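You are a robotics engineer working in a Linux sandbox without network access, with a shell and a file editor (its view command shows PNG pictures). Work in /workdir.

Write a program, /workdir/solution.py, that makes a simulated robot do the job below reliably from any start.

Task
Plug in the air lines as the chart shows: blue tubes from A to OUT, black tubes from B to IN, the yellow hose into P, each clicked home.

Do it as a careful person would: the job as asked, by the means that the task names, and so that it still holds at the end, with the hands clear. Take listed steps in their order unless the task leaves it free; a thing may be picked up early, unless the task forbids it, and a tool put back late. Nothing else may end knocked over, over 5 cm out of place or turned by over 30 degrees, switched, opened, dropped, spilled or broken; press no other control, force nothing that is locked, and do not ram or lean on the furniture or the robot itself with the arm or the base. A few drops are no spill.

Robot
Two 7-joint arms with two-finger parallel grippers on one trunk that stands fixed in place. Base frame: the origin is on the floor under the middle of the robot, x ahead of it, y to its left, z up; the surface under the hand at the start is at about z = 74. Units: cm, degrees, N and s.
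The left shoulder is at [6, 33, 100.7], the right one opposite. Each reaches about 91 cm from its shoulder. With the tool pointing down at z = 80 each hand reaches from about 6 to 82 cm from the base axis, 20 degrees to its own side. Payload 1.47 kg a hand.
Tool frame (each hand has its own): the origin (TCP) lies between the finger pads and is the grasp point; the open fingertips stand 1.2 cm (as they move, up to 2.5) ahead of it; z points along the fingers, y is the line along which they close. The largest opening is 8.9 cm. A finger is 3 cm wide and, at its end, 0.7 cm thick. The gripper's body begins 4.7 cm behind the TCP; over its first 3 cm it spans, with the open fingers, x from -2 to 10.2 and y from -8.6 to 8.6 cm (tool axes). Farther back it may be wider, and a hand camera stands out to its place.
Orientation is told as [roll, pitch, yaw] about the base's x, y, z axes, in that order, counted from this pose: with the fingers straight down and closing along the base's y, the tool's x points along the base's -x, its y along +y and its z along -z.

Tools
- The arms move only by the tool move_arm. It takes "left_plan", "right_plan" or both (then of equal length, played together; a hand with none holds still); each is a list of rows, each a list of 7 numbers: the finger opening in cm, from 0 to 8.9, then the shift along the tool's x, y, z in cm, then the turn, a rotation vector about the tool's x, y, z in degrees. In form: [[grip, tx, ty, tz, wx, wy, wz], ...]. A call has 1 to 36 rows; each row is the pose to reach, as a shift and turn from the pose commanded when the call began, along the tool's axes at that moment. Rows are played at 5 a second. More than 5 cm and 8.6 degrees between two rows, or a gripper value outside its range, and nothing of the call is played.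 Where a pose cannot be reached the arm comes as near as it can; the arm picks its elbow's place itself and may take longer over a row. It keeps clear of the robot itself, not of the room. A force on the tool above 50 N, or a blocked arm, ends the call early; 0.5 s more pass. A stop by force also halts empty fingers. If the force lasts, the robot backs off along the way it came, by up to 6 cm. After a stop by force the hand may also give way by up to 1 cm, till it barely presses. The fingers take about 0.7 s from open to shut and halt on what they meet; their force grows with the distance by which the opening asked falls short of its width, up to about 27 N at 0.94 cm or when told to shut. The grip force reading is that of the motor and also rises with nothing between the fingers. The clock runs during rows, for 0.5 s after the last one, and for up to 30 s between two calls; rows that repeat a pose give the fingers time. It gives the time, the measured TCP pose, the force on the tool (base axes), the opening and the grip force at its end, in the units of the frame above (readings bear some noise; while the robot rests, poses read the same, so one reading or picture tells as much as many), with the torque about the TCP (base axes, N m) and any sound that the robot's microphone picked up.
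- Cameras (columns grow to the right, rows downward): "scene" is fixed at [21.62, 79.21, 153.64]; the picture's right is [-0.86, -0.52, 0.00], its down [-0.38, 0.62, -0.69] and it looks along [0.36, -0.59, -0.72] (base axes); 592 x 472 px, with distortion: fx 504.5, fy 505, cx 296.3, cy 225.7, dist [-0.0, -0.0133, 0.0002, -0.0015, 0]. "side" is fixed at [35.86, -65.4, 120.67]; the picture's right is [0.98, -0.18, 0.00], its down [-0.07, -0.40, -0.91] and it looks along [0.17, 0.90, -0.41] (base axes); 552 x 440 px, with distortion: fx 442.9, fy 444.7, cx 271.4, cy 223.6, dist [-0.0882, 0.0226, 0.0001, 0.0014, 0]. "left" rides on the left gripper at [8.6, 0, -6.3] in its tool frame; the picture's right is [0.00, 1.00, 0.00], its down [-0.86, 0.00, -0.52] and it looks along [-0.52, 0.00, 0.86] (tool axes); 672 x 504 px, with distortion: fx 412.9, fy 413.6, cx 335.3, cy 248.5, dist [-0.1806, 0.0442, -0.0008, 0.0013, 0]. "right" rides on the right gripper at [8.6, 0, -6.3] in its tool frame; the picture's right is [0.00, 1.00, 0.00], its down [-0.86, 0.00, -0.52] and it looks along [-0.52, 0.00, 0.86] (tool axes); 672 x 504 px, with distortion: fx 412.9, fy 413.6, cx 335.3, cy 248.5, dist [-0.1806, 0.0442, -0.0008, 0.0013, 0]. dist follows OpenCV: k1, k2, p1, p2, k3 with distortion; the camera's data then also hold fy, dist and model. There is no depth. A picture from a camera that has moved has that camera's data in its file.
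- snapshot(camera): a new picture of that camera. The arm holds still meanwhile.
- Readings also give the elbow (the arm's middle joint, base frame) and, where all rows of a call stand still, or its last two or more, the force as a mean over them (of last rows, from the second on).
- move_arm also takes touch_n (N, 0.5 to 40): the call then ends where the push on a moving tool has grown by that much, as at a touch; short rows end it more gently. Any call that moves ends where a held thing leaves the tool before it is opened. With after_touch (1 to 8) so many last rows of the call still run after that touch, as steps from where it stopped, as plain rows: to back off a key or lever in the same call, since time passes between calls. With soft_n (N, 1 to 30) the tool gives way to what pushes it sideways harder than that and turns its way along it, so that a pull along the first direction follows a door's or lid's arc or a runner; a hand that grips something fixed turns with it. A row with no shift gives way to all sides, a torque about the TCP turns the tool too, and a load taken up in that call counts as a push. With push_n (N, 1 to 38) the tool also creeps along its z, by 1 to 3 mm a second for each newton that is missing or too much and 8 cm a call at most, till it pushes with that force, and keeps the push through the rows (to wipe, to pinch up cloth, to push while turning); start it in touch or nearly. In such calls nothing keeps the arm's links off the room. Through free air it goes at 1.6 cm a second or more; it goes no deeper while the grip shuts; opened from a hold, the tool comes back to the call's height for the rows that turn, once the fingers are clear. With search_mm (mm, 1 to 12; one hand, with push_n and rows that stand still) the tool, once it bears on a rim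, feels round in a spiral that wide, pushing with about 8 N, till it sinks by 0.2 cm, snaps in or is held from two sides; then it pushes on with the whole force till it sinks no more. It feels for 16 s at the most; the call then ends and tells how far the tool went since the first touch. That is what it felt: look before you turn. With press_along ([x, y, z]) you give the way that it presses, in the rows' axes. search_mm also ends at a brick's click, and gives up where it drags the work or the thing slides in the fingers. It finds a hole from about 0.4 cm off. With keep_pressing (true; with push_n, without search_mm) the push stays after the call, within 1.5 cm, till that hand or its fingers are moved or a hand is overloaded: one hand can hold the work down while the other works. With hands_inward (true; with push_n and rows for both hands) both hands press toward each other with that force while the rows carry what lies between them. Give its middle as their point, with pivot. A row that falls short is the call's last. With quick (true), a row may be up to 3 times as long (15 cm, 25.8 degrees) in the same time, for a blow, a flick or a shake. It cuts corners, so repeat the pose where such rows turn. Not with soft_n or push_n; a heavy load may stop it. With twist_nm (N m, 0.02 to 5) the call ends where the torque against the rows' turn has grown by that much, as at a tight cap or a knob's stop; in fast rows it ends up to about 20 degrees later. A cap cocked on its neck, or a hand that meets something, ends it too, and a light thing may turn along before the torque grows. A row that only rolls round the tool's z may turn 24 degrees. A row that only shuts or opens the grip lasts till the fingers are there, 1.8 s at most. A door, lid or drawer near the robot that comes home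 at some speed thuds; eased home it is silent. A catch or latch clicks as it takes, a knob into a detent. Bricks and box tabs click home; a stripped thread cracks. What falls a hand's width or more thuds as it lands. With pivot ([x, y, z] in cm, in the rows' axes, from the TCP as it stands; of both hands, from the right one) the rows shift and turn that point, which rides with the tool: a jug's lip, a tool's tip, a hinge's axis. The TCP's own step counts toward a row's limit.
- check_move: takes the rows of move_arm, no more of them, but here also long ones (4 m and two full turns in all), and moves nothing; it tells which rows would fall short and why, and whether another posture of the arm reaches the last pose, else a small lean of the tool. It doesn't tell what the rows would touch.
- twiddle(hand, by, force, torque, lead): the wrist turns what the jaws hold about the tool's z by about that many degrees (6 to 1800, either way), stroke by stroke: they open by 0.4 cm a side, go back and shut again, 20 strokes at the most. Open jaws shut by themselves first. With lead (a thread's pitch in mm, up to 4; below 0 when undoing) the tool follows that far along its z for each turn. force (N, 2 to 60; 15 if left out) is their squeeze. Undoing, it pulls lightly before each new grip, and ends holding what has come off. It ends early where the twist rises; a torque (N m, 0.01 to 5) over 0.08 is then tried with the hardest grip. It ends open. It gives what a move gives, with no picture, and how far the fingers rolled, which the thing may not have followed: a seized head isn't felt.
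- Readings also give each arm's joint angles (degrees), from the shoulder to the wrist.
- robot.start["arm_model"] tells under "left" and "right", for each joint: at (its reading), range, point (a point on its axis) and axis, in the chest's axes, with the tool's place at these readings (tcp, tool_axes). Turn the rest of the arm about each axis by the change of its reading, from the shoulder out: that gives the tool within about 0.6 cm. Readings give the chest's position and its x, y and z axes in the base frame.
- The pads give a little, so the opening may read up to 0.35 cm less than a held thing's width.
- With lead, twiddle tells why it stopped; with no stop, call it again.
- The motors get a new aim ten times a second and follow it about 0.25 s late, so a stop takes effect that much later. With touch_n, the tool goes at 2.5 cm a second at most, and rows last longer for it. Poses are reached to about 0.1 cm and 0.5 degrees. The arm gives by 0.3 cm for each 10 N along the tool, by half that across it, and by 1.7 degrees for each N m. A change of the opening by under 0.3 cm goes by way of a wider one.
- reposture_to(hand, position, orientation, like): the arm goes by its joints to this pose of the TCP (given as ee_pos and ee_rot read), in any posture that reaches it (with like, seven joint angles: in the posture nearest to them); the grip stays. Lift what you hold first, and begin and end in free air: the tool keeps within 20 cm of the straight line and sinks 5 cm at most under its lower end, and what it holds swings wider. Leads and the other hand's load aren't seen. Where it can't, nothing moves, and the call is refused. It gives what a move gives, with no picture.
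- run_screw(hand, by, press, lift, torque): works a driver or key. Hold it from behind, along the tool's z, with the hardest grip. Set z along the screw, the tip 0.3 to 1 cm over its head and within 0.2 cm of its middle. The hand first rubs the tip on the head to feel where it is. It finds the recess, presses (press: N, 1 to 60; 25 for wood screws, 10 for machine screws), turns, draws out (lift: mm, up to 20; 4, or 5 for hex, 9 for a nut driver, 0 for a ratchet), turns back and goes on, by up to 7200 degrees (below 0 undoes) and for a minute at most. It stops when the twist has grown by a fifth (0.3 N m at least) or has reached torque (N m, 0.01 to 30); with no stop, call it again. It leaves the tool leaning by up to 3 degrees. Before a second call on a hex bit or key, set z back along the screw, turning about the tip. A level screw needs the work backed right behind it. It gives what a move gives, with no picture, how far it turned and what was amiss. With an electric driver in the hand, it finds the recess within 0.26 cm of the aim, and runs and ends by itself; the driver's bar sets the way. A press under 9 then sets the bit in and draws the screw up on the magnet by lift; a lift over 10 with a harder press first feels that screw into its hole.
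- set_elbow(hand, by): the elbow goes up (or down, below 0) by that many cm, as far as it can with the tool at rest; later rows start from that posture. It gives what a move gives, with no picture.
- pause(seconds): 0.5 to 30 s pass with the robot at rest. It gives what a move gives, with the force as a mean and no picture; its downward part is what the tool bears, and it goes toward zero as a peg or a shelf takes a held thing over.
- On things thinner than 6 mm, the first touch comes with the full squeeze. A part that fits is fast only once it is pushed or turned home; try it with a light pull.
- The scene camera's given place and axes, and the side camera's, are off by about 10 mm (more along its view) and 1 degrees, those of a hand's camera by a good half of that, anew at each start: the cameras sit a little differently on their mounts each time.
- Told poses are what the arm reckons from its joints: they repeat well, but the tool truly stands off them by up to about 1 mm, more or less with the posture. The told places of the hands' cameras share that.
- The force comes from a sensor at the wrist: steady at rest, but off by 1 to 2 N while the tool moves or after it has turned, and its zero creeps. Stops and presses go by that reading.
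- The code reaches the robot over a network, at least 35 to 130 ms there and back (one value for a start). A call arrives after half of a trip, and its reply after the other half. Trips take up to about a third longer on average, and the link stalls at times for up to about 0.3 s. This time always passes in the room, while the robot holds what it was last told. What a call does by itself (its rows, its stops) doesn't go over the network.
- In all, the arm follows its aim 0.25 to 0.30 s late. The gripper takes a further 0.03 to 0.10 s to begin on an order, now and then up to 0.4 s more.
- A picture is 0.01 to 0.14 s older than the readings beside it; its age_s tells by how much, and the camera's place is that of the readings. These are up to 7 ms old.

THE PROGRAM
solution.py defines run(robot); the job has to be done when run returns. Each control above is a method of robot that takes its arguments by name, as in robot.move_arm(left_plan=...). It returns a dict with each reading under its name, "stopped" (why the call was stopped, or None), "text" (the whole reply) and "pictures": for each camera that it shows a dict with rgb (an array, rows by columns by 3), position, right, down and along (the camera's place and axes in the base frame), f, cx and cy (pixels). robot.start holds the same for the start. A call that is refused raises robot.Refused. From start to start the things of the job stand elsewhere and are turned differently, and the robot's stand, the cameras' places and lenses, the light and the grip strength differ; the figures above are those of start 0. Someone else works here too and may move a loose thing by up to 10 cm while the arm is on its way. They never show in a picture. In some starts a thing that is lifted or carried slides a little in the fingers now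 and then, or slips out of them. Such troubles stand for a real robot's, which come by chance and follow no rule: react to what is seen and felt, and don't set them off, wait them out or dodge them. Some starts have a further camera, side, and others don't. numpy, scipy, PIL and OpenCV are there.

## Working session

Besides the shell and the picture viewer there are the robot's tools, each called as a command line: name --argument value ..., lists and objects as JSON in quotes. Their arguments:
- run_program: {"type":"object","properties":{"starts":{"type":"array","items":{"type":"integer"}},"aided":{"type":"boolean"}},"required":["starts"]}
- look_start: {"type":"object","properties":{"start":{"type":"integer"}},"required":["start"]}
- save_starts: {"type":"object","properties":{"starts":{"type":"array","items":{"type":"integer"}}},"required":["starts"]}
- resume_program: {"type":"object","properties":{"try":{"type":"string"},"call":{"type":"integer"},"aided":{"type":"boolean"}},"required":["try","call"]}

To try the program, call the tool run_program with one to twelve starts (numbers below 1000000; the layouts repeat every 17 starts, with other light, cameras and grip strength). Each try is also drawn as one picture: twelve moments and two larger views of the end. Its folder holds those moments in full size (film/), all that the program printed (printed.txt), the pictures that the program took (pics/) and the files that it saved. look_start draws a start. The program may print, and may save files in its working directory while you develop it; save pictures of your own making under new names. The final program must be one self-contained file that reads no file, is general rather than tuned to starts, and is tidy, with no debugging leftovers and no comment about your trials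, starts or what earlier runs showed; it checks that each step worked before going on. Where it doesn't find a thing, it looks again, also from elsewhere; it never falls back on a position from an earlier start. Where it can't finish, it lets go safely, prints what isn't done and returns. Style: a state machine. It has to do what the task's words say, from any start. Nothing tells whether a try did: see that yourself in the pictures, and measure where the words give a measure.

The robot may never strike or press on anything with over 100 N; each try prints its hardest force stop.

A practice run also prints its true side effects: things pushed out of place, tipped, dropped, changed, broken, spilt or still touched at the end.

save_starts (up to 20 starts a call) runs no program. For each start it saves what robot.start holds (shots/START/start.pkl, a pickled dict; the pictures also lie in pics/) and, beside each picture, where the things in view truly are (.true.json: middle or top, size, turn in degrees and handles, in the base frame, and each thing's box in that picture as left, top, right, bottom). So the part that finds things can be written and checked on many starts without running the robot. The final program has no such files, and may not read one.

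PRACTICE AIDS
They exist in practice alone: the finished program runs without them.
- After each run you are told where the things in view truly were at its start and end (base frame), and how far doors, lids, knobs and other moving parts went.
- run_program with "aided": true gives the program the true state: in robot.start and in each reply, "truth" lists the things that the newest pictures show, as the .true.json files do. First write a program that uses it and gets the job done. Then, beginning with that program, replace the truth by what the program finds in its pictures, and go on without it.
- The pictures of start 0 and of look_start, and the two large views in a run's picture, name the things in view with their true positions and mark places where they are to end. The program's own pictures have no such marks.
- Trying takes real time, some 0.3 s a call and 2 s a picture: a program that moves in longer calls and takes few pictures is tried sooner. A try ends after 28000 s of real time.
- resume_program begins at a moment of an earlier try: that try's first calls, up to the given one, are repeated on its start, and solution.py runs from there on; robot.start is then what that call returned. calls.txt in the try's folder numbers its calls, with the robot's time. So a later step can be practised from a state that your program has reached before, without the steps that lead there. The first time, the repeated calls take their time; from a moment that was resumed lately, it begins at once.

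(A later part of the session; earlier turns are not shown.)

run_program --starts '[160,161,162,163,164,165,166,167,168,169,170,171]'

```text
start 160: the program ran to its end; ended at 553 s after 264 calls; force stops 0; side effects: none; picture: runs/059_start160/film.png
truly, at the start (base frame, cm): blue air tube middle [39.8, 28.7, 74.5]; blue air plug middle [37.3, 6.6, 74.8], turned 173.0 degrees; blue air plug middle [41.4, 51.0, 74.7], turned -3.0 degrees; black air tube middle [37.0, 15.6, 74.4]; black air plug middle [41.9, -6.3, 74.7], turned -167.0 degrees; black air plug middle [31.8, 37.3, 74.7], turned 13.0 degrees; blue air tube middle [44.4, 8.7, 74.4]; blue air plug middle [43.5, -13.6, 74.7], turned 178.0 degrees; blue air plug middle [44.8, 31.1, 74.7], turned -2.0 degrees; black air tube middle [50.2, 20.4, 74.4]; black air plug middle [53.3, -1.7, 74.7], turned -172.0 degrees; black air plug middle [47.1, 42.6, 74.7], turned 8.0 degrees; yellow air hose middle [44.0, -27.4, 74.8]; yellow air plug middle [50.3, -16.4, 74.8], turned -84.0 degrees
truly, at the end (base frame, cm): blue air tube middle [49.4, 29.5, 78.0]; blue air plug middle [58.8, 42.9, 79.8], turned -89.0 degrees; blue air plug middle [58.8, 15.0, 79.8], turned -91.0 degrees; black air tube middle [47.2, 26.0, 77.7]; black air plug middle [58.9, 31.0, 79.8], turned -91.0 degrees; black air plug middle [58.9, 19.8, 79.8], turned -90.0 degrees; blue air tube middle [47.7, -5.8, 76.8]; blue air plug middle [58.8, -11.0, 79.8], turned -90.0 degrees; blue air plug middle [58.8, 0.2, 79.8], turned -91.0 degrees; black air tube middle [49.9, -8.4, 78.1]; black air plug middle [58.8, -23.0, 79.8], turned -91.0 degrees; black air plug middle [58.8, 5.0, 79.8], turned -90.0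 degrees; yellow air hose middle [51.9, -12.0, 77.6]; yellow air plug middle [58.8, 9.9, 79.8], turned -86.0 degrees; white bottle middle [56.7, -90.5, 85.0], turned -61.0 degrees
All air lines are plugged in.

start 161: the program ran to its end; ended at 646 s after 318 calls; force stops 0; side effects: none; picture: runs/059_start161/film.png
truly, at the start (base frame, cm): blue air tube middle [36.3, 26.4, 74.4]; blue air plug middle [36.7, 4.1, 74.7], turned -179.0 degrees; blue air plug middle [36.0, 48.8, 74.7], turned 1.0 degrees; black air tube middle [41.9, 23.5, 74.4]; black air plug middle [42.9, 1.1, 74.7], turned -177.0 degrees; black air plug middle [40.6, 45.8, 74.7], turned 3.0 degrees; blue air tube middle [58.8, 36.7, 74.4]; blue air plug middle [58.4, 14.4, 74.7], turned 180.0 degrees; blue air plug middle [58.7, 59.1, 74.7], turned 0.0 degrees; black air tube middle [51.5, 21.6, 74.4]; black air plug middle [52.9, -0.7, 74.7], turned -176.0 degrees; black air plug middle [50.0, 43.9, 74.7], turned 4.0 degrees; yellow air hose middle [46.1, -18.4, 74.8]; yellow air plug middle [55.7, -10.5, 74.8], turned -90.0 degrees
truly, at the end (base frame, cm): blue air tube middle [47.6, 5.7, 76.9]; blue air plug middle [58.8, -1.0, 79.8], turned -90.0 degrees; blue air plug middle [58.8, 10.2, 79.8], turned -90.0 degrees; black air tube middle [50.0, 2.0, 78.3]; black air plug middle [58.8, -13.0, 79.8], turned -91.0 degrees; black air plug middle [58.8, 15.0, 79.8], turned -90.0 degrees; blue air tube middle [49.2, 38.8, 78.0]; blue air plug middle [58.8, 53.0, 79.8], turned -89.0 degrees; blue air plug middle [58.8, 25.0, 79.8], turned -91.0 degrees; black air tube middle [47.3, 34.6, 77.9]; black air plug middle [58.8, 41.0, 79.8], turned -90.0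 degrees; black air plug middle [58.8, 29.8, 79.8], turned -90.0 degrees; yellow air hose middle [51.9, -1.9, 77.7]; yellow air plug middle [58.8, 19.9, 79.8], turned -86.0 degrees; white bottle middle [56.7, -80.5, 85.0], turned -61.0 degrees; white bottle middle [56.5, -85.7, 85.0], turned -90.0 degrees
All air lines are plugged in.

start 162: the program ran to its end; ended at 609 s after 296 calls; force stops 0; side effects: none; picture: runs/059_start162/film.png
truly, at the start (base frame, cm): blue air tube middle [32.6, 40.1, 74.4]; blue air plug middle [35.2, 17.8, 74.7], turned -173.0 degrees; blue air plug middle [30.1, 62.3, 74.7], turned 7.0 degrees; black air tube middle [38.6, 24.5, 74.4]; black air plug middle [38.5, 2.2, 74.7], turned 180.0 degrees; black air plug middle [38.5, 46.9, 74.7], turned 0.0 degrees; blue air tube middle [49.5, 43.4, 74.5]; blue air plug middle [50.7, 21.2, 74.8], turned -171.0 degrees; blue air plug middle [49.0, 65.8, 74.7], turned 0.0 degrees; black air tube middle [50.4, 31.3, 74.4]; black air plug middle [48.5, 9.1, 74.7], turned 176.0 degrees; black air plug middle [52.4, 53.6, 74.7], turned -5.0 degrees; yellow air hose middle [39.6, -13.1, 74.8]; yellow air plug middle [47.0, -4.5, 74.8], turned -93.0 degrees
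truly, at the end (base frame, cm): blue air tube middle [44.4, 44.5, 78.2]; blue air plug middle [53.9, 58.0, 79.8], turned -90.0 degrees; blue air plug middle [53.9, 30.0, 79.8], turned -91.0 degrees; black air tube middle [45.1, 7.0, 77.5]; black air plug middle [53.8, -8.0, 79.8], turned -91.0 degrees; black air plug middle [53.8, 20.0, 79.7], turned -90.0 degrees; blue air tube middle [42.6, 9.7, 76.9]; blue air plug middle [53.8, 4.0, 79.8], turned -90.0 degrees; blue air plug middle [53.9, 15.2, 79.8], turned -90.0 degrees; black air tube middle [42.2, 39.7, 77.9]; black air plug middle [53.9, 46.0, 79.8], turned -90.0 degrees; black air plug middle [53.9, 34.8, 79.8], turned -90.0 degrees; yellow air hose middle [46.9, 3.0, 77.5]; yellow air plug middle [53.8, 24.9, 79.8], turned -86.0 degrees; white bottle middle [51.7, -75.5, 85.0], turned -61.0 degrees; white bottle middle [51.4, -80.7, 85.0], turned -90.0 degrees
All air lines are plugged in.

start 163: the program ran to its end; ended at 596 s after 293 calls; force stops 0; side effects: none; picture: runs/059_start163/film.png
truly, at the start (base frame, cm): blue air tube middle [41.5, 24.3, 74.4]; blue air plug middle [42.5, 2.2, 74.7], turned 177.0 degrees; blue air plug middle [39.6, 46.5, 74.7], turned 2.0 degrees; black air tube middle [42.1, 31.9, 74.6]; black air plug middle [36.6, 10.6, 74.7], turned 157.0 degrees; black air plug middle [42.0, 54.0, 74.7], turned 8.0 degrees; blue air tube middle [52.5, 26.1, 74.4]; blue air plug middle [48.9, 4.1, 74.7], turned 171.0 degrees; blue air plug middle [55.0, 48.4, 74.7], turned -4.0 degrees; black air tube middle [56.8, 43.1, 74.4]; black air plug middle [58.8, 20.9, 74.7], turned -175.0 degrees; black air plug middle [54.7, 65.4, 74.7], turned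 5.0 degrees; yellow air hose middle [44.6, -12.9, 74.8]; yellow air plug middle [52.0, -3.5, 74.8], turned -89.0 degrees
truly, at the end (base frame, cm): blue air tube middle [47.6, 10.6, 76.9]; blue air plug middle [58.8, 4.0, 79.8], turned -90.0 degrees; blue air plug middle [58.8, 15.2, 79.8], turned -91.0 degrees; black air tube middle [47.2, 41.0, 77.9]; black air plug middle [58.9, 46.0, 79.8], turned -90.0 degrees; black air plug middle [58.8, 34.8, 79.8], turned -90.0 degrees; blue air tube middle [49.2, 43.9, 78.0]; blue air plug middle [58.9, 58.0, 79.8], turned -90.0 degrees; blue air plug middle [58.8, 30.0, 79.8], turned -91.0 degrees; black air tube middle [49.9, 6.7, 78.3]; black air plug middle [58.8, -8.0, 79.8], turned -91.0 degrees; black air plug middle [58.8, 20.0, 79.8], turned -90.0 degrees; yellow air hose middle [51.9, 3.0, 77.7]; yellow air plug middle [58.8, 24.9, 79.8], turned -86.0 degrees; white bottle middle [56.7, -75.5, 85.0], turned -61.0 degrees; white bottle middle [56.4, -80.7, 85.0], turned -90.0 degrees
All air lines are plugged in.

start 164: the program ran to its end; ended at 620 s after 284 calls; force stops 0; side effects: none; picture: runs/059_start164/film.png
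truly, at the start (base frame, cm): blue air tube middle [40.4, 18.1, 74.4]; blue air plug middle [41.3, -4.2, 74.7], turned -178.0 degrees; blue air plug middle [39.6, 40.4, 74.7], turned 2.0 degrees; black air tube middle [45.5, 5.8, 74.4]; black air plug middle [44.4, -16.5, 74.7], turned 178.0 degrees; black air plug middle [46.3, 28.1, 74.7], turned -2.0 degrees; blue air tube middle [60.2, 20.9, 74.4]; blue air plug middle [63.6, -1.2, 74.7], turned -171.0 degrees; blue air plug middle [55.9, 42.8, 74.7], turned 10.0 degrees; black air tube middle [58.8, 10.9, 74.4]; black air plug middle [59.7, -11.5, 74.7], turned -178.0 degrees; black air plug middle [58.7, 33.3, 74.8], turned 0.0 degrees; yellow air hose middle [50.7, -29.2, 74.8]; yellow air plug middle [59.3, -18.5, 74.8], turned -95.0 degrees
truly, at the end (base frame, cm): blue air tube middle [52.6, -9.4, 76.8]; blue air plug middle [63.8, -16.0, 79.8], turned -90.0 degrees; blue air plug middle [63.8, -4.8, 79.8], turned -90.0 degrees; black air tube middle [52.2, 21.0, 77.7]; black air plug middle [63.8, 26.0, 79.8], turned -90.0 degrees; black air plug middle [63.8, 14.8, 79.8], turned -90.0 degrees; blue air tube middle [54.2, 23.8, 78.0]; blue air plug middle [63.8, 38.0, 79.8], turned -90.0 degrees; blue air plug middle [63.8, 10.0, 79.8], turned -91.0 degrees; black air tube middle [54.9, -13.3, 78.2]; black air plug middle [63.8, -28.0, 79.8], turned -91.0 degrees; black air plug middle [63.8, 0.0, 79.8], turned -90.0 degrees; yellow air hose middle [56.9, -17.0, 77.7]; yellow air plug middle [63.8, 4.9, 79.8], turned -86.0 degrees
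All air lines are plugged in.

start 165: the program ran to its end; ended at 641 s after 313 calls; force stops 0; side effects: none; picture: runs/059_start165/film.png
truly, at the start (base frame, cm): blue air tube middle [29.0, 13.2, 74.4]; blue air plug middle [33.2, -8.7, 74.7], turned -169.0 degrees; blue air plug middle [24.8, 35.2, 74.7], turned 11.0 degrees; black air tube middle [39.3, 29.3, 74.4]; black air plug middle [37.5, 7.0, 74.7], turned 176.0 degrees; black air plug middle [40.7, 51.6, 74.7], turned -4.0 degrees; blue air tube middle [47.9, 19.6, 74.4]; blue air plug middle [42.1, -1.9, 74.7], turned 167.0 degrees; blue air plug middle [52.3, 41.4, 74.7], turned -9.0 degrees; black air tube middle [46.5, 28.1, 74.5]; black air plug middle [49.9, 6.2, 74.8], turned -166.0 degrees; black air plug middle [45.9, 50.5, 74.7], turned -3.0 degrees; yellow air hose middle [41.7, -21.6, 74.8]; yellow air plug middle [52.2, -14.2, 74.8], turned -97.0 degrees; air line chart middle [77.5, 13.5, 91.6], turned -88.0 degrees
truly, at the end (base frame, cm): blue air tube middle [44.4, 34.5, 78.1]; blue air plug middle [53.9, 20.0, 79.8], turned -91.0 degrees; blue air plug middle [53.8, 47.9, 79.8], turned -89.0 degrees; black air tube middle [42.2, 31.0, 77.9]; black air plug middle [53.9, 36.0, 79.8], turned -90.0 degrees; black air plug middle [53.9, 24.8, 79.8], turned -90.0 degrees; blue air tube middle [42.4, -1.0, 76.8]; blue air plug middle [53.7, 5.2, 79.8], turned -91.0 degrees; blue air plug middle [53.8, -6.0, 79.8], turned -90.0 degrees; black air tube middle [45.3, -2.9, 78.7]; black air plug middle [53.8, -18.0, 79.8], turned 91.0 degrees; black air plug middle [53.8, 10.0, 79.8], turned 90.0 degrees; yellow air hose middle [46.9, -6.9, 77.8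]; yellow air plug middle [53.8, 14.9, 79.8], turned -86.0 degrees; white bottle middle [51.7, -85.5, 85.0], turned -61.0 degrees; white bottle middle [51.4, -90.7, 85.0], turned -90.0 degrees
All air lines are plugged in.

start 166: the program ran to its end; ended at 582 s after 269 calls; force stops 0; side effects: none; picture: runs/059_start166/film.png
truly, at the start (base frame, cm): blue air tube middle [43.4, 21.8, 74.4]; blue air plug middle [38.9, -0.1, 74.7], turned 168.0 degrees; blue air plug middle [48.0, 43.6, 74.7], turned -12.0 degrees; black air tube middle [44.2, 2.8, 74.4]; black air plug middle [40.3, -19.3, 74.7], turned 170.0 degrees; black air plug middle [47.8, 24.8, 74.7], turned -10.0 degrees; blue air tube middle [53.4, 17.0, 74.4]; blue air plug middle [53.3, -5.3, 74.7], turned -180.0 degrees; blue air plug middle [53.1, 39.4, 74.7], turned 0.0 degrees; black air tube middle [61.2, 23.7, 74.4]; black air plug middle [59.1, 1.4, 74.7], turned 174.0 degrees; black air plug middle [63.4, 45.9, 74.7], turned -6.0 degrees; yellow air hose middle [50.6, -32.6, 74.8]; yellow air plug middle [59.6, -22.8, 74.8], turned -83.0 degrees
truly, at the end (base frame, cm): blue air tube middle [54.3, 24.5, 78.2]; blue air plug middle [63.9, 38.0, 79.8], turned -90.0 degrees; blue air plug middle [63.8, 10.0, 79.8], turned -91.0 degrees; black air tube middle [55.0, -13.1, 78.2]; black air plug middle [63.8, -28.0, 79.8], turned -91.0 degrees; black air plug middle [63.8, -0.1, 79.8], turned -89.0 degrees; blue air tube middle [52.8, -11.3, 76.8]; blue air plug middle [63.8, -16.1, 79.8], turned -89.0 degrees; blue air plug middle [63.8, -4.8, 79.8], turned -91.0 degrees; black air tube middle [52.2, 19.6, 78.0]; black air plug middle [63.9, 26.0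, 79.8], turned -90.0 degrees; black air plug middle [63.8, 14.8, 79.8], turned -90.0 degrees; yellow air hose middle [56.9, -16.9, 77.7]; yellow air plug middle [63.8, 4.9, 79.8], turned -86.0 degrees
All air lines are plugged in.

start 167: the program ran to its end; ended at 587 s after 286 calls; force stops 0; side effects: none; picture: runs/059_start167/film.png
truly, at the start (base frame, cm): blue air tube middle [34.3, 23.5, 74.4]; blue air plug middle [34.9, 1.2, 74.7], turned -179.0 degrees; blue air plug middle [33.8, 45.9, 74.7], turned 1.0 degrees; black air tube middle [52.2, 23.5, 74.4]; black air plug middle [55.3, 1.4, 74.7], turned -174.0 degrees; black air plug middle [47.8, 45.4, 74.7], turned 12.0 degrees; blue air tube middle [42.6, 17.1, 74.4]; blue air plug middle [46.7, -4.9, 74.7], turned -169.0 degrees; blue air plug middle [38.1, 39.0, 74.7], turned 11.0 degrees; black air tube middle [58.0, 8.4, 74.4]; black air plug middle [59.1, -13.9, 74.7], turned -177.0 degrees; black air plug middle [56.7, 30.7, 74.7], turned 3.0 degrees; yellow air hose middle [46.4, -26.8, 74.8]; yellow air plug middle [56.4, -19.3, 74.8], turned -97.0 degrees; air line chart middle [82.5, 9.0, 91.6], turned -89.0 degrees
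truly, at the end (base frame, cm): blue air tube middle [47.6, -4.4, 76.8]; blue air plug middle [58.8, -11.0, 79.8], turned -90.0 degrees; blue air plug middle [58.8, 0.2, 79.8], turned -91.0 degrees; black air tube middle [47.2, 26.0, 77.8]; black air plug middle [58.9, 31.0, 79.8], turned -90.0 degrees; black air plug middle [58.8, 19.8, 79.8], turned -89.0 degrees; blue air tube middle [49.1, 28.7, 78.1]; blue air plug middle [58.9, 42.9, 79.8], turned -89.0 degrees; blue air plug middle [58.8, 15.0, 79.8], turned -91.0 degrees; black air tube middle [49.9, -8.2, 78.2]; black air plug middle [58.8, -23.0, 79.8], turned -91.0 degrees; black air plug middle [58.8, 5.0, 79.8], turned -90.0 degrees; yellow air hose middle [51.8, -12.0, 77.7]; yellow air plug middle [58.8, 9.9, 79.8], turned -86.0 degrees; white bottle middle [56.7, -90.5, 85.0], turned -61.0 degrees
All air lines are plugged in.

start 168: the program ran to its end; ended at 731 s after 340 calls; force stops 0; side effects: none; picture: runs/059_start168/film.png
truly, at the start (base frame, cm): blue air tube middle [42.3, 33.4, 74.4]; blue air plug middle [40.1, 11.1, 74.7], turned 176.0 degrees; blue air plug middle [44.9, 55.7, 74.7], turned -6.0 degrees; black air tube middle [47.4, 14.5, 74.4]; black air plug middle [47.8, -7.7, 74.7], turned 175.0 degrees; black air plug middle [43.7, 36.4, 74.7], turned 11.0 degrees; blue air tube middle [55.2, 29.9, 74.4]; blue air plug middle [54.7, 7.6, 74.7], turned 179.0 degrees; blue air plug middle [55.2, 52.3, 74.7], turned -1.0 degrees; black air tube middle [45.7, 16.9, 74.6]; black air plug middle [42.4, -5.1, 74.7], turned 175.0 degrees; black air plug middle [50.5, 38.7, 74.7], turned -15.0 degrees; yellow air hose middle [46.7, -22.8, 74.8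]; yellow air plug middle [57.2, -15.6, 74.8], turned -92.0 degrees
truly, at the end (base frame, cm): blue air tube middle [47.6, 0.9, 77.0]; blue air plug middle [58.8, -6.0, 79.8], turned -90.0 degrees; blue air plug middle [58.8, 5.2, 79.8], turned -90.0 degrees; black air tube middle [50.0, -3.2, 77.7]; black air plug middle [58.8, -18.0, 79.8], turned -90.0 degrees; black air plug middle [58.9, 10.0, 79.8], turned -90.0 degrees; blue air tube middle [49.2, 33.8, 78.0]; blue air plug middle [58.9, 48.0, 79.8], turned -90.0 degrees; blue air plug middle [58.9, 20.0, 79.8], turned -91.0 degrees; black air tube middle [47.3, 29.5, 77.9]; black air plug middle [58.9, 36.0, 79.8], turned -90.0 degrees; black air plug middle [58.9, 24.8, 79.8], turned -90.0 degrees; yellow air hose middle [51.9, -7.0, 77.5]; yellow air plug middle [58.8, 14.8, 79.8], turned -86.0 degrees; white bottle middle [56.7, -85.5, 85.0], turned -61.0 degrees; white bottle middle [56.4, -90.7, 85.0], turned -90.0 degrees
pick: the grip on the blue plug is not true
All air lines are plugged in.

start 169: the program ran to its end; ended at 587 s after 282 calls; force stops 0; side effects: none; picture: runs/059_start169/film.png
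truly, at the start (base frame, cm): blue air tube middle [37.7, 14.8, 74.4]; blue air plug middle [38.0, -7.5, 74.7], turned -179.0 degrees; blue air plug middle [37.4, 37.2, 74.7], turned 1.0 degrees; black air tube middle [42.4, 14.3, 74.4]; black air plug middle [39.8, -7.9, 74.7], turned 172.0 degrees; black air plug middle [43.4, 36.6, 74.7], turned -1.0 degrees; blue air tube middle [45.6, 12.1, 74.4]; blue air plug middle [43.4, -10.0, 74.7], turned 175.0 degrees; blue air plug middle [47.1, 34.4, 74.7], turned -5.0 degrees; black air tube middle [55.6, 22.1, 74.4]; black air plug middle [59.1, 0.0, 74.7], turned -171.0 degrees; black air plug middle [52.1, 44.2, 74.7], turned 9.0 degrees; yellow air hose middle [45.0, -25.0, 74.8]; yellow air plug middle [52.7, -13.0, 74.8], turned -87.0 degrees
truly, at the end (base frame, cm): blue air tube middle [49.3, 29.5, 78.2]; blue air plug middle [58.9, 42.9, 79.8], turned -89.0 degrees; blue air plug middle [58.8, 15.0, 79.8], turned -91.0 degrees; black air tube middle [50.0, -8.1, 78.2]; black air plug middle [58.8, -23.0, 79.8], turned -91.0 degrees; black air plug middle [58.8, 4.9, 79.8], turned -88.0 degrees; blue air tube middle [47.8, -6.3, 76.9]; blue air plug middle [58.8, -11.1, 79.8], turned -89.0 degrees; blue air plug middle [58.8, 0.2, 79.8], turned -90.0 degrees; black air tube middle [47.3, 24.5, 78.0]; black air plug middle [58.9, 31.0, 79.8], turned -90.0 degrees; black air plug middle [58.8, 19.8, 79.8], turned -89.0 degrees; yellow air hose middle [52.0, -11.9, 77.7]; yellow air plug middle [58.8, 9.9, 79.8], turned -86.0 degrees; white bottle middle [56.7, -90.5, 85.0], turned -61.0 degrees
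All air lines are plugged in.

start 170: the program ran to its end; ended at 590 s after 274 calls; force stops 0; side effects: none; picture: runs/059_start170/film.png
truly, at the start (base frame, cm): blue air tube middle [38.3, 25.3, 74.4]; blue air plug middle [42.6, 3.3, 74.7], turned -169.0 degrees; blue air plug middle [34.1, 47.2, 74.7], turned 11.0 degrees; black air tube middle [57.2, 34.5, 74.4]; black air plug middle [61.0, 12.5, 74.7], turned -174.0 degrees; black air plug middle [51.8, 56.1, 74.7], turned 14.0 degrees; blue air tube middle [46.9, 12.9, 74.4]; blue air plug middle [43.3, -9.1, 74.7], turned 171.0 degrees; blue air plug middle [50.1, 35.0, 74.7], turned -9.0 degrees; black air tube middle [57.6, 27.7, 74.6]; black air plug middle [54.4, 5.5, 74.7], turned 169.0 degrees; black air plug middle [59.4, 49.9, 74.7], turned -3.0 degrees; yellow air hose middle [50.8, -20.2, 74.8]; yellow air plug middle [59.6, -9.3, 74.8], turned -90.0 degrees
truly, at the end (base frame, cm): blue air tube middle [54.4, 34.6, 78.1]; blue air plug middle [63.9, 48.0, 79.8], turned -89.0 degrees; blue air plug middle [63.8, 20.0, 79.8], turned -91.0 degrees; black air tube middle [52.2, 31.0, 77.9]; black air plug middle [63.9, 36.0, 79.8], turned -89.0 degrees; black air plug middle [63.9, 24.8, 79.8], turned -90.0 degrees; blue air tube middle [52.7, -0.8, 76.8]; blue air plug middle [63.8, -6.1, 79.8], turned -90.0 degrees; blue air plug middle [63.8, 5.2, 79.8], turned -91.0 degrees; black air tube middle [54.9, -3.2, 78.1]; black air plug middle [63.8, -18.0, 79.8], turned -91.0 degrees; black air plug middle [63.8, 10.0, 79.8], turned -90.0 degrees; yellow air hose middle [56.9, -7.0, 77.6]; yellow air plug middle [63.8, 14.9, 79.8], turned -86.0 degrees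; white bottle middle [61.7, -85.5, 85.0], turned -61.0 degrees
All air lines are plugged in.

start 171: the program ran to its end; ended at 741 s after 348 calls; force stops 0; side effects: none; picture: runs/059_start171/film.png
truly, at the start (base frame, cm): blue air tube middle [30.3, 30.1, 74.4]; blue air plug middle [32.8, 7.9, 74.7], turned -174.0 degrees; blue air plug middle [27.8, 52.3, 74.7], turned 6.0 degrees; black air tube middle [46.2, 39.7, 74.7]; black air plug middle [43.6, 17.7, 74.7], turned 168.0 degrees; black air plug middle [47.2, 61.8, 74.7], turned -5.0 degrees; blue air tube middle [46.8, 36.4, 74.7]; blue air plug middle [53.7, 15.5, 74.7], turned -156.0 degrees; blue air plug middle [40.5, 57.8, 74.7], turned 21.0 degrees; black air tube middle [50.4, 31.9, 74.4]; black air plug middle [50.1, 9.6, 74.7], turned -179.0 degrees; black air plug middle [50.2, 54.2, 74.7], turned 2.0 degrees; yellow air hose middle [41.5, -10.6, 74.8]; yellow air plug middle [51.5, -1.8, 74.8], turned -97.0 degrees; air line chart middle [77.4, 23.9, 91.6], turned -91.0 degrees
truly, at the end (base frame, cm): blue air tube middle [42.6, 10.6, 76.8]; blue air plug middle [53.8, 4.0, 79.8], turned -90.0 degrees; blue air plug middle [53.8, 15.2, 79.8], turned -90.0 degrees; black air tube middle [42.3, 41.2, 78.1]; black air plug middle [53.8, 34.8, 79.8], turned -90.0 degrees; black air plug middle [53.7, 46.0, 79.8], turned -90.0 degrees; blue air tube middle [44.2, 43.8, 77.9]; blue air plug middle [53.9, 58.0, 79.8], turned -89.0 degrees; blue air plug middle [53.8, 30.0, 79.8], turned -90.0 degrees; black air tube middle [44.8, 6.7, 78.2]; black air plug middle [53.8, -8.0, 79.8], turned -91.0 degrees; black air plug middle [53.8, 20.0, 79.8],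 turned -90.0 degrees; yellow air hose middle [46.9, 3.0, 77.7]; yellow air plug middle [53.8, 24.9, 79.8], turned -86.0 degrees; white bottle middle [51.7, -75.5, 85.0], turned -61.0 degrees; white bottle middle [51.4, -80.7, 85.0], turned -90.0 degrees
All air lines are plugged in.
```

```bash
cd /workdir && python3 near.py '059*' && ls runs/059_start165
```

```text
059_start160 shifts 2 Fmax 11
059_start161 shifts 5 Fmax 9
059_start162 shifts 3 Fmax 10
059_start163 shifts 3 Fmax 9
     #70 left ('blue', [-20.4, 21.5], 93, 0.69) 1.05 0.0 0.0 PART room 0.7 strain 0.0 -> 2A depth 0.25
     #119 left ('blue', [-5.0, 23.2], 87, 0.77) 1.05 0 -8  room 0.05 strain 0.0 -> ('blue', [-10.9, 23.2], 87, 0.77) depth 0.28
059_start164 shifts 3 Fmax 10
     #73 left ('black', [-6.2, 28.2], 92, 0.82) 1.05 0 0  room 0.06 strain 0.0 -> ('black', [-3.5, 42.0], 90, 0.82) depth 0.55
059_start165 shifts 4 Fmax 12
059_start166 shifts 2 Fmax 11
     #118 left ('blue', [-17.0, 38.5], 76, 0.68) 1.05 0.0 0.0 PART room 0.62 strain 0.0 -> 1A depth 0.21
059_start167 shifts 3 Fmax 9
059_start168 shifts 4 Fmax 12
     #76 left ('black', [-16.2, 21.4], 100, 0.75) 1.05 0 0  room 0.05 strain 0.0 -> ('black', [-12.9, 49.4], 90, 0.75) depth 0.61
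     #95 !! Setback('the grip on the blue plug is not true')
059_start169 shifts 3 Fmax 10
059_start170 shifts 2 Fmax 10
059_start171 shifts 4 Fmax 18
     #138 thud
     #235 look again
     #249 look again
     #270 left ('black', [-28.8, 4.2], 154, 0.0) 0.0 0 0.0  room 0.34 strain 0.4 -> ('black', [-21.0, 17.3], 90, 0.0) depth -0.01
calls.txt
dev.txt
film
film.png
log.pkl
pics
printed.txt
solution.py
```

View /workdir/runs/059_start165/film.png

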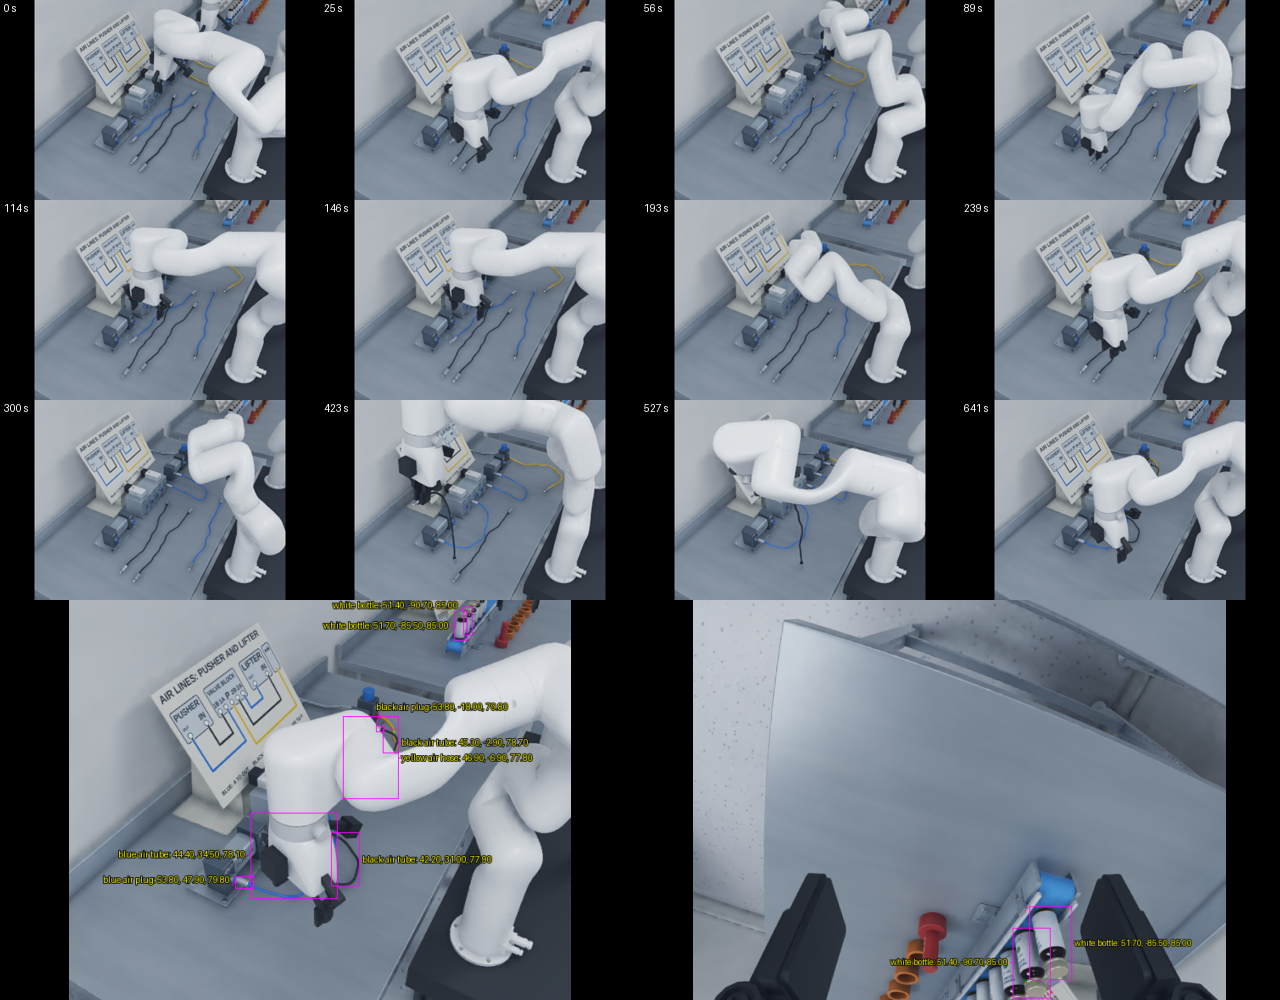

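```bash
cd /workdir && python3 sh.py 059_start171 60 300 | cut -c1-420; python3 sh.py 059_start171 128 145 -m | cut -c1-230
```

```text
seen [('blue', [-22.0, -17.3], -84, 0.85), ('yellow', [-25.6, -27.1], 62, 0.81), ('black', [-5.0, -15.3], -88, 0.8), ('blue', [-3.1, -5.3], -81, 0.8), ('black', [-8.5, -2.7], -94, 0.78), ('blue', [-14.3, 37.4], 118, 0.74), ('black', [-7.8, 42.1], 90, 0.71), ('black', [-4.6, 29.0], 93, 0.69), ('blue', [-27.1, 27.2], 98, 0.64)]
== CHOOSE  # 63 grip left ('black', [-4.6, 29.0], 93, 0.69) 1.05 0 -8  room 1.01 strain 0.0 -> ('black', [-2.0, 42.0], 90, 0.69) depth -0.0
== PICK  # 63 grip left ('black', [-4.6, 29.0], 93, 0.69) 1.05 0 -8  room 1.01 strain 0.0 -> ('black', [-2.0, 42.0], 90, 0.69) depth 0.19
== PUT_DOWN  # 71 == SURVEY  # 75 seen [('blue', [-22.1, -17.2], -84, 0.86), ('black', [-8.5, -2.7], -96, 0.85), ('black', [-5.6, -2.5], -98, 0.83), ('blue', [-3.1, -5.3], -82, 0.81), ('yellow', [-25.7, -27.2], 62, 0.79), ('black', [-2.0, 42.0], 90, 0.76), ('blue', [-14.4, 37.3], 117, 0.74), ('black', [-7.9, 42.1], 90, 0.66), ('blue', [-27.1, 27.2], 98, 0.66)]
== CHOOSE  # 83 grip left ('blue', [-27.1, 27.2], 98, 0.66) 1.05 0.0 0.0  room 1.15 strain 0.0 -> 2A depth 0.19
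== PICK  # 83 grip left ('blue', [-27.1, 27.2], 98, 0.66) 1.05 0.0 0.0  room 1.15 strain 0.0 -> 2A depth 0.01
== LAY_OUT  # 89 landing [-18.8 -41.5]
== INSERT  # 94 == SURVEY  # 101 seen [('blue', [-17.8, -41.6], -78, 0.83)]
== CHOOSE  # 106 grip right ('blue', [-17.8, -41.6], -78, 0.83) 1.05 0.0 0.0  room 1.15 strain 0.0 -> lifter OUT depth 0.01
== PICK  # 106 grip right ('blue', [-17.8, -41.6], -78, 0.83) 1.05 0.0 0.0  room 1.15 strain 0.0 -> lifter OUT depth -0.04
== CARRY  # 112 == INSERT  # 114 == SURVEY  # 121 seen [('blue', [-2.8, -5.3], -82, 0.81), ('yellow', [-25.7, -27.1], 63, 0.8), ('black', [-5.9, -2.6], -104, 0.8), ('black', [-8.6, -2.6], -98, 0.79), ('black', [-2.0, 42.1], 90, 0.73), ('blue', [-14.3, 37.4], 118, 0.73), ('black', [-7.8, 41.9], 90, 0.72)]
== CHOOSE  # 131 grip left ('blue', [-14.3, 37.4], 118, 0.73) 1.05 0.0 0.0  room 0.94 strain 0.0 -> 1A depth -0.04
== PICK  # 131 grip left ('blue', [-14.3, 37.4], 118, 0.73) 1.05 0.0 0.0  room 0.94 strain 0.0 -> 1A depth -0.02
== LAY_OUT  # 137   thud at 138
landing [-24.1  33.7]
== INSERT  # 142 == SURVEY  # 154 seen [('black', [-7.6, -2.3], -99, 0.88), ('yellow', [-25.8, -27.1], 62, 0.81), ('blue', [-21.3, 33.4], 76, 0.75), ('black', [-1.9, 42.0], 92, 0.74), ('black', [-1.0, -4.3], 3, 0.67)]
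== CHOOSE  # 165 grip left ('blue', [-21.3, 33.4], 76, 0.75) 1.05 0.0 0.0  room 0.97 strain 0.0 -> pusher OUT depth -0.02
== PICK  # 165 grip left ('blue', [-21.3, 33.4], 76, 0.75) 1.05 0.0 0.0  room 0.97 strain 0.0 -> pusher OUT depth 0.02
== CARRY  # 171 == INSERT  # 173 == SURVEY  # 180 seen [('black', [-7.7, -2.2], -99, 0.89), ('yellow', [-25.7, -27.1], 63, 0.79), ('black', [-2.0, 42.1], 90, 0.77), ('black', [-1.3, -4.2], 9, 0.68)]
== CHOOSE  # 188 grip left ('black', [-2.0, 42.1], 90, 0.77) 1.05 0.0 0.0  room 1.15 strain 0.0 -> 2B depth 0.02
== PICK  # 188 grip left ('black', [-2.0, 42.1], 90, 0.77) 1.05 0.0 0.0  room 1.15 strain 0.0 -> 2B depth -0.01
== LAY_OUT  # 194 landing [-18.8 -36.7]
== INSERT  # 199 == SURVEY  # 206 seen [('yellow', [-25.8, -27.2], 62, 0.86), ('black', [-20.2, -35.0], -72, 0.82)]
== CHOOSE  # 210 grip right ('black', [-20.2, -35.0], -72, 0.82) 1.05 0.0 0.0  room 1.1 strain 0.0 -> lifter IN depth -0.01
== PICK  # 210 grip right ('black', [-20.2, -35.0], -72, 0.82) 1.05 0.0 0.0  room 1.1 strain 0.0 -> lifter IN depth -0.03
== CARRY  # 216 == INSERT  # 218 == SURVEY  # 225 seen [('yellow', [-25.6, -27.2], 63, 0.8), ('black', [-1.0, -4.5], 0, 0.59)]
== CHOOSE  # 235 == SURVEY  # 235 seen [('yellow', [-25.6, -27.2], 63, 0.82), ('black', [-1.3, -4.0], 6, 0.67)]
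== CHOOSE  # 249 == SURVEY  # 249 seen [('yellow', [-25.7, -27.3], 63, 0.81), ('black', [-1.2, -4.4], 2, 0.67)]
== CHOOSE  # 264 grip left ('black', [-29.3, 4.2], 154, 0.0) 0.0 0 0.0  room 0.38 strain 0.51 -> ('black', [-21.0, 17.3], 90, 0.0) depth -0.03
== PICK  # 264 grip left ('black', [-28.8, 4.2], 154, 0.0) 0.0 0 0.0  room 0.34 strain 0.4 -> ('black', [-21.0, 17.3], 90, 0.0) depth -0.01
== PUT_DOWN  # 270 == SURVEY  # 274 seen [('yellow', [-25.7, -27.2], 62, 0.8), ('black', [-26.6, 30.1], 114, 0.71), ('black', [-2.1, -6.8], -45, 0.64)]
== CHOOSE  # 281 grip left ('black', [-26.6, 30.1], 114, 0.71) 1.05 0.0 0.0  room 1.06 strain 0.0 -> 1B depth -0.01
== PICK  # 281 grip left ('black', [-26.6, 30.1], 114, 0.71) 1.05 0.0 0.0  room 1.06 strain 0.0 -> 1B depth -0.0
== LAY_OUT  # 287 landing [-18.8  41.5]
== INSERT  # 292 == SURVEY  # 299 
  #129 t=275.1 l n=15 [38.17, 60.64, 106.86] [0.1, -0.3, 89.6] F [-0.2, -0.2, 0.3] w 8.83 0.0 q [23, -20, -54, 111, -17, 81, -117]
  #130 t=277.2 l n=0 [38.22, 60.63, 106.78] [0.1, -0.4, 89.7] F [-0.2, 0.0, 0.3] w 8.83 0.1 q [-38, -11, -2, 112, -1, 79, -130]
seen [('blue', [-2.8, -5.3], -82, 0.81), ('yellow', [-25.7, -27.1], 63, 0.8), ('black', [-5.9, -2.6], -104, 0.8), ('black', [-8.6, -2.6], -98, 0.79), ('black', [-2.0, 42.1], 90, 0.73), ('blue', [-14.3, 37.4], 118, 0.73), ('black',
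== CHOOSE  # 131
grip left ('blue', [-14.3, 37.4], 118, 0.73) 1.05 0.0 0.0  room 0.94 strain 0.0 -> 1A depth -0.04
== PICK  # 131
  #132 t=281.2 l n=7 [41.15, 61.59, 89.19] [0.1, 0.1, 118.3] F [-0.2, -0.2, 0.6] w 2.85 0.0 q [-38, 2, -1, 127, 0, 50, -101]
  #134 t=283.0 l n=5 [41.25, 61.66, 78.95] [0.1, 0.2, 118.3] F [0.0, 0.0, 0.4] w 2.85 0.0 q [-38, 14, -2, 132, 1, 34, -102]
  #135 t=284.0 l n=2 [41.16, 61.55, 77.57] [0.0, -0.4, 118.8] F [0.0, -0.1, 0.3] w 2.85 0.0 q [-37, 16, -2, 132, 0, 32, -100]
  #136 t=286.5 l n=11 [41.21, 61.65, 76.5] [0.0, -0.4, 118.8] F [-0.2, 0.1, 0.0] w 2.85 0.0 q [-37, 18, -2, 132, 0, 30, -100] the force on the tool changed by as much as was asked{'stopped in row 9 (left hand)': "the force on the 
  #137 t=288.0 l n=3 [41.21, 61.65, 76.52] [0.0, -0.4, 118.7] F [-0.02, 0.16, 0.28] w 1.41 27.9 q [-37, 18, -2, 132, 0, 30, -100]
grip left ('blue', [-14.3, 37.4], 118, 0.73) 1.05 0.0 0.0  room 0.94 strain 0.0 -> 1A depth -0.02
== LAY_OUT  # 137
  #138 t=294.5 l n=25 [40.82, 38.87, 124.76] [-0.1, 0.1, 118.8] F [0.4, 0.4, -1.0] w 1.34 28.0 q [-27, -14, 13, 84, 3, 110, -74]  {'heard': 'thud'}
  #139 t=299.3 l n=19 [38.44, 65.39, 124.37] [-36.1, -12.4, 39.4] F [-0.2, -0.2, -1.5] w 1.41 28.4 q [44, -36, -72, 81, 0, 93, -175]
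  #140 t=302.5 l n=13 [38.44, 65.35, 124.4] [-36.1, -12.3, 39.4] F [-0.31, -0.01, -1.14] w 1.41 28.1 q [44, -36, -72, 81, 0, 93, -175]
  #141 t=309.9 l n=34 [49.49, 30.05, 85.79] [0.1, -0.2, 0.1] F [-0.6, 0.1, -0.7] w 1.41 27.8 q [102, -22, -96, 132, -30, 49, -154]
landing [-24.1  33.7]
== INSERT  # 142
  #143 t=311.5 l n=3 [50.48, 30.02, 81.55] [-0.2, 0.2, 0.0] F [-0.5, 0.3, -0.5] w 1.41 27.4 q [115, -28, -110, 131, -37, 46, -150]
  #144 t=312.9 l n=3 [51.05, 30.04, 81.58] [0.1, -0.2, 0.0] F [-0.77, 0.07, -0.79] w 1.41 27.7 q [116, -28, -111, 130, -38, 46, -149]
  #145 t=319.3 l n=3 [52.39, 30.04, 81.02] [0.3, 3.2, 0.0] F [-9.22, 0.86, -0.48] w 1.41 28.1 q [122, -33, -115, 124, -39, 52, -148] it sank and bears again, or is held from two sides{'the left tool went since the first touch': [0
```

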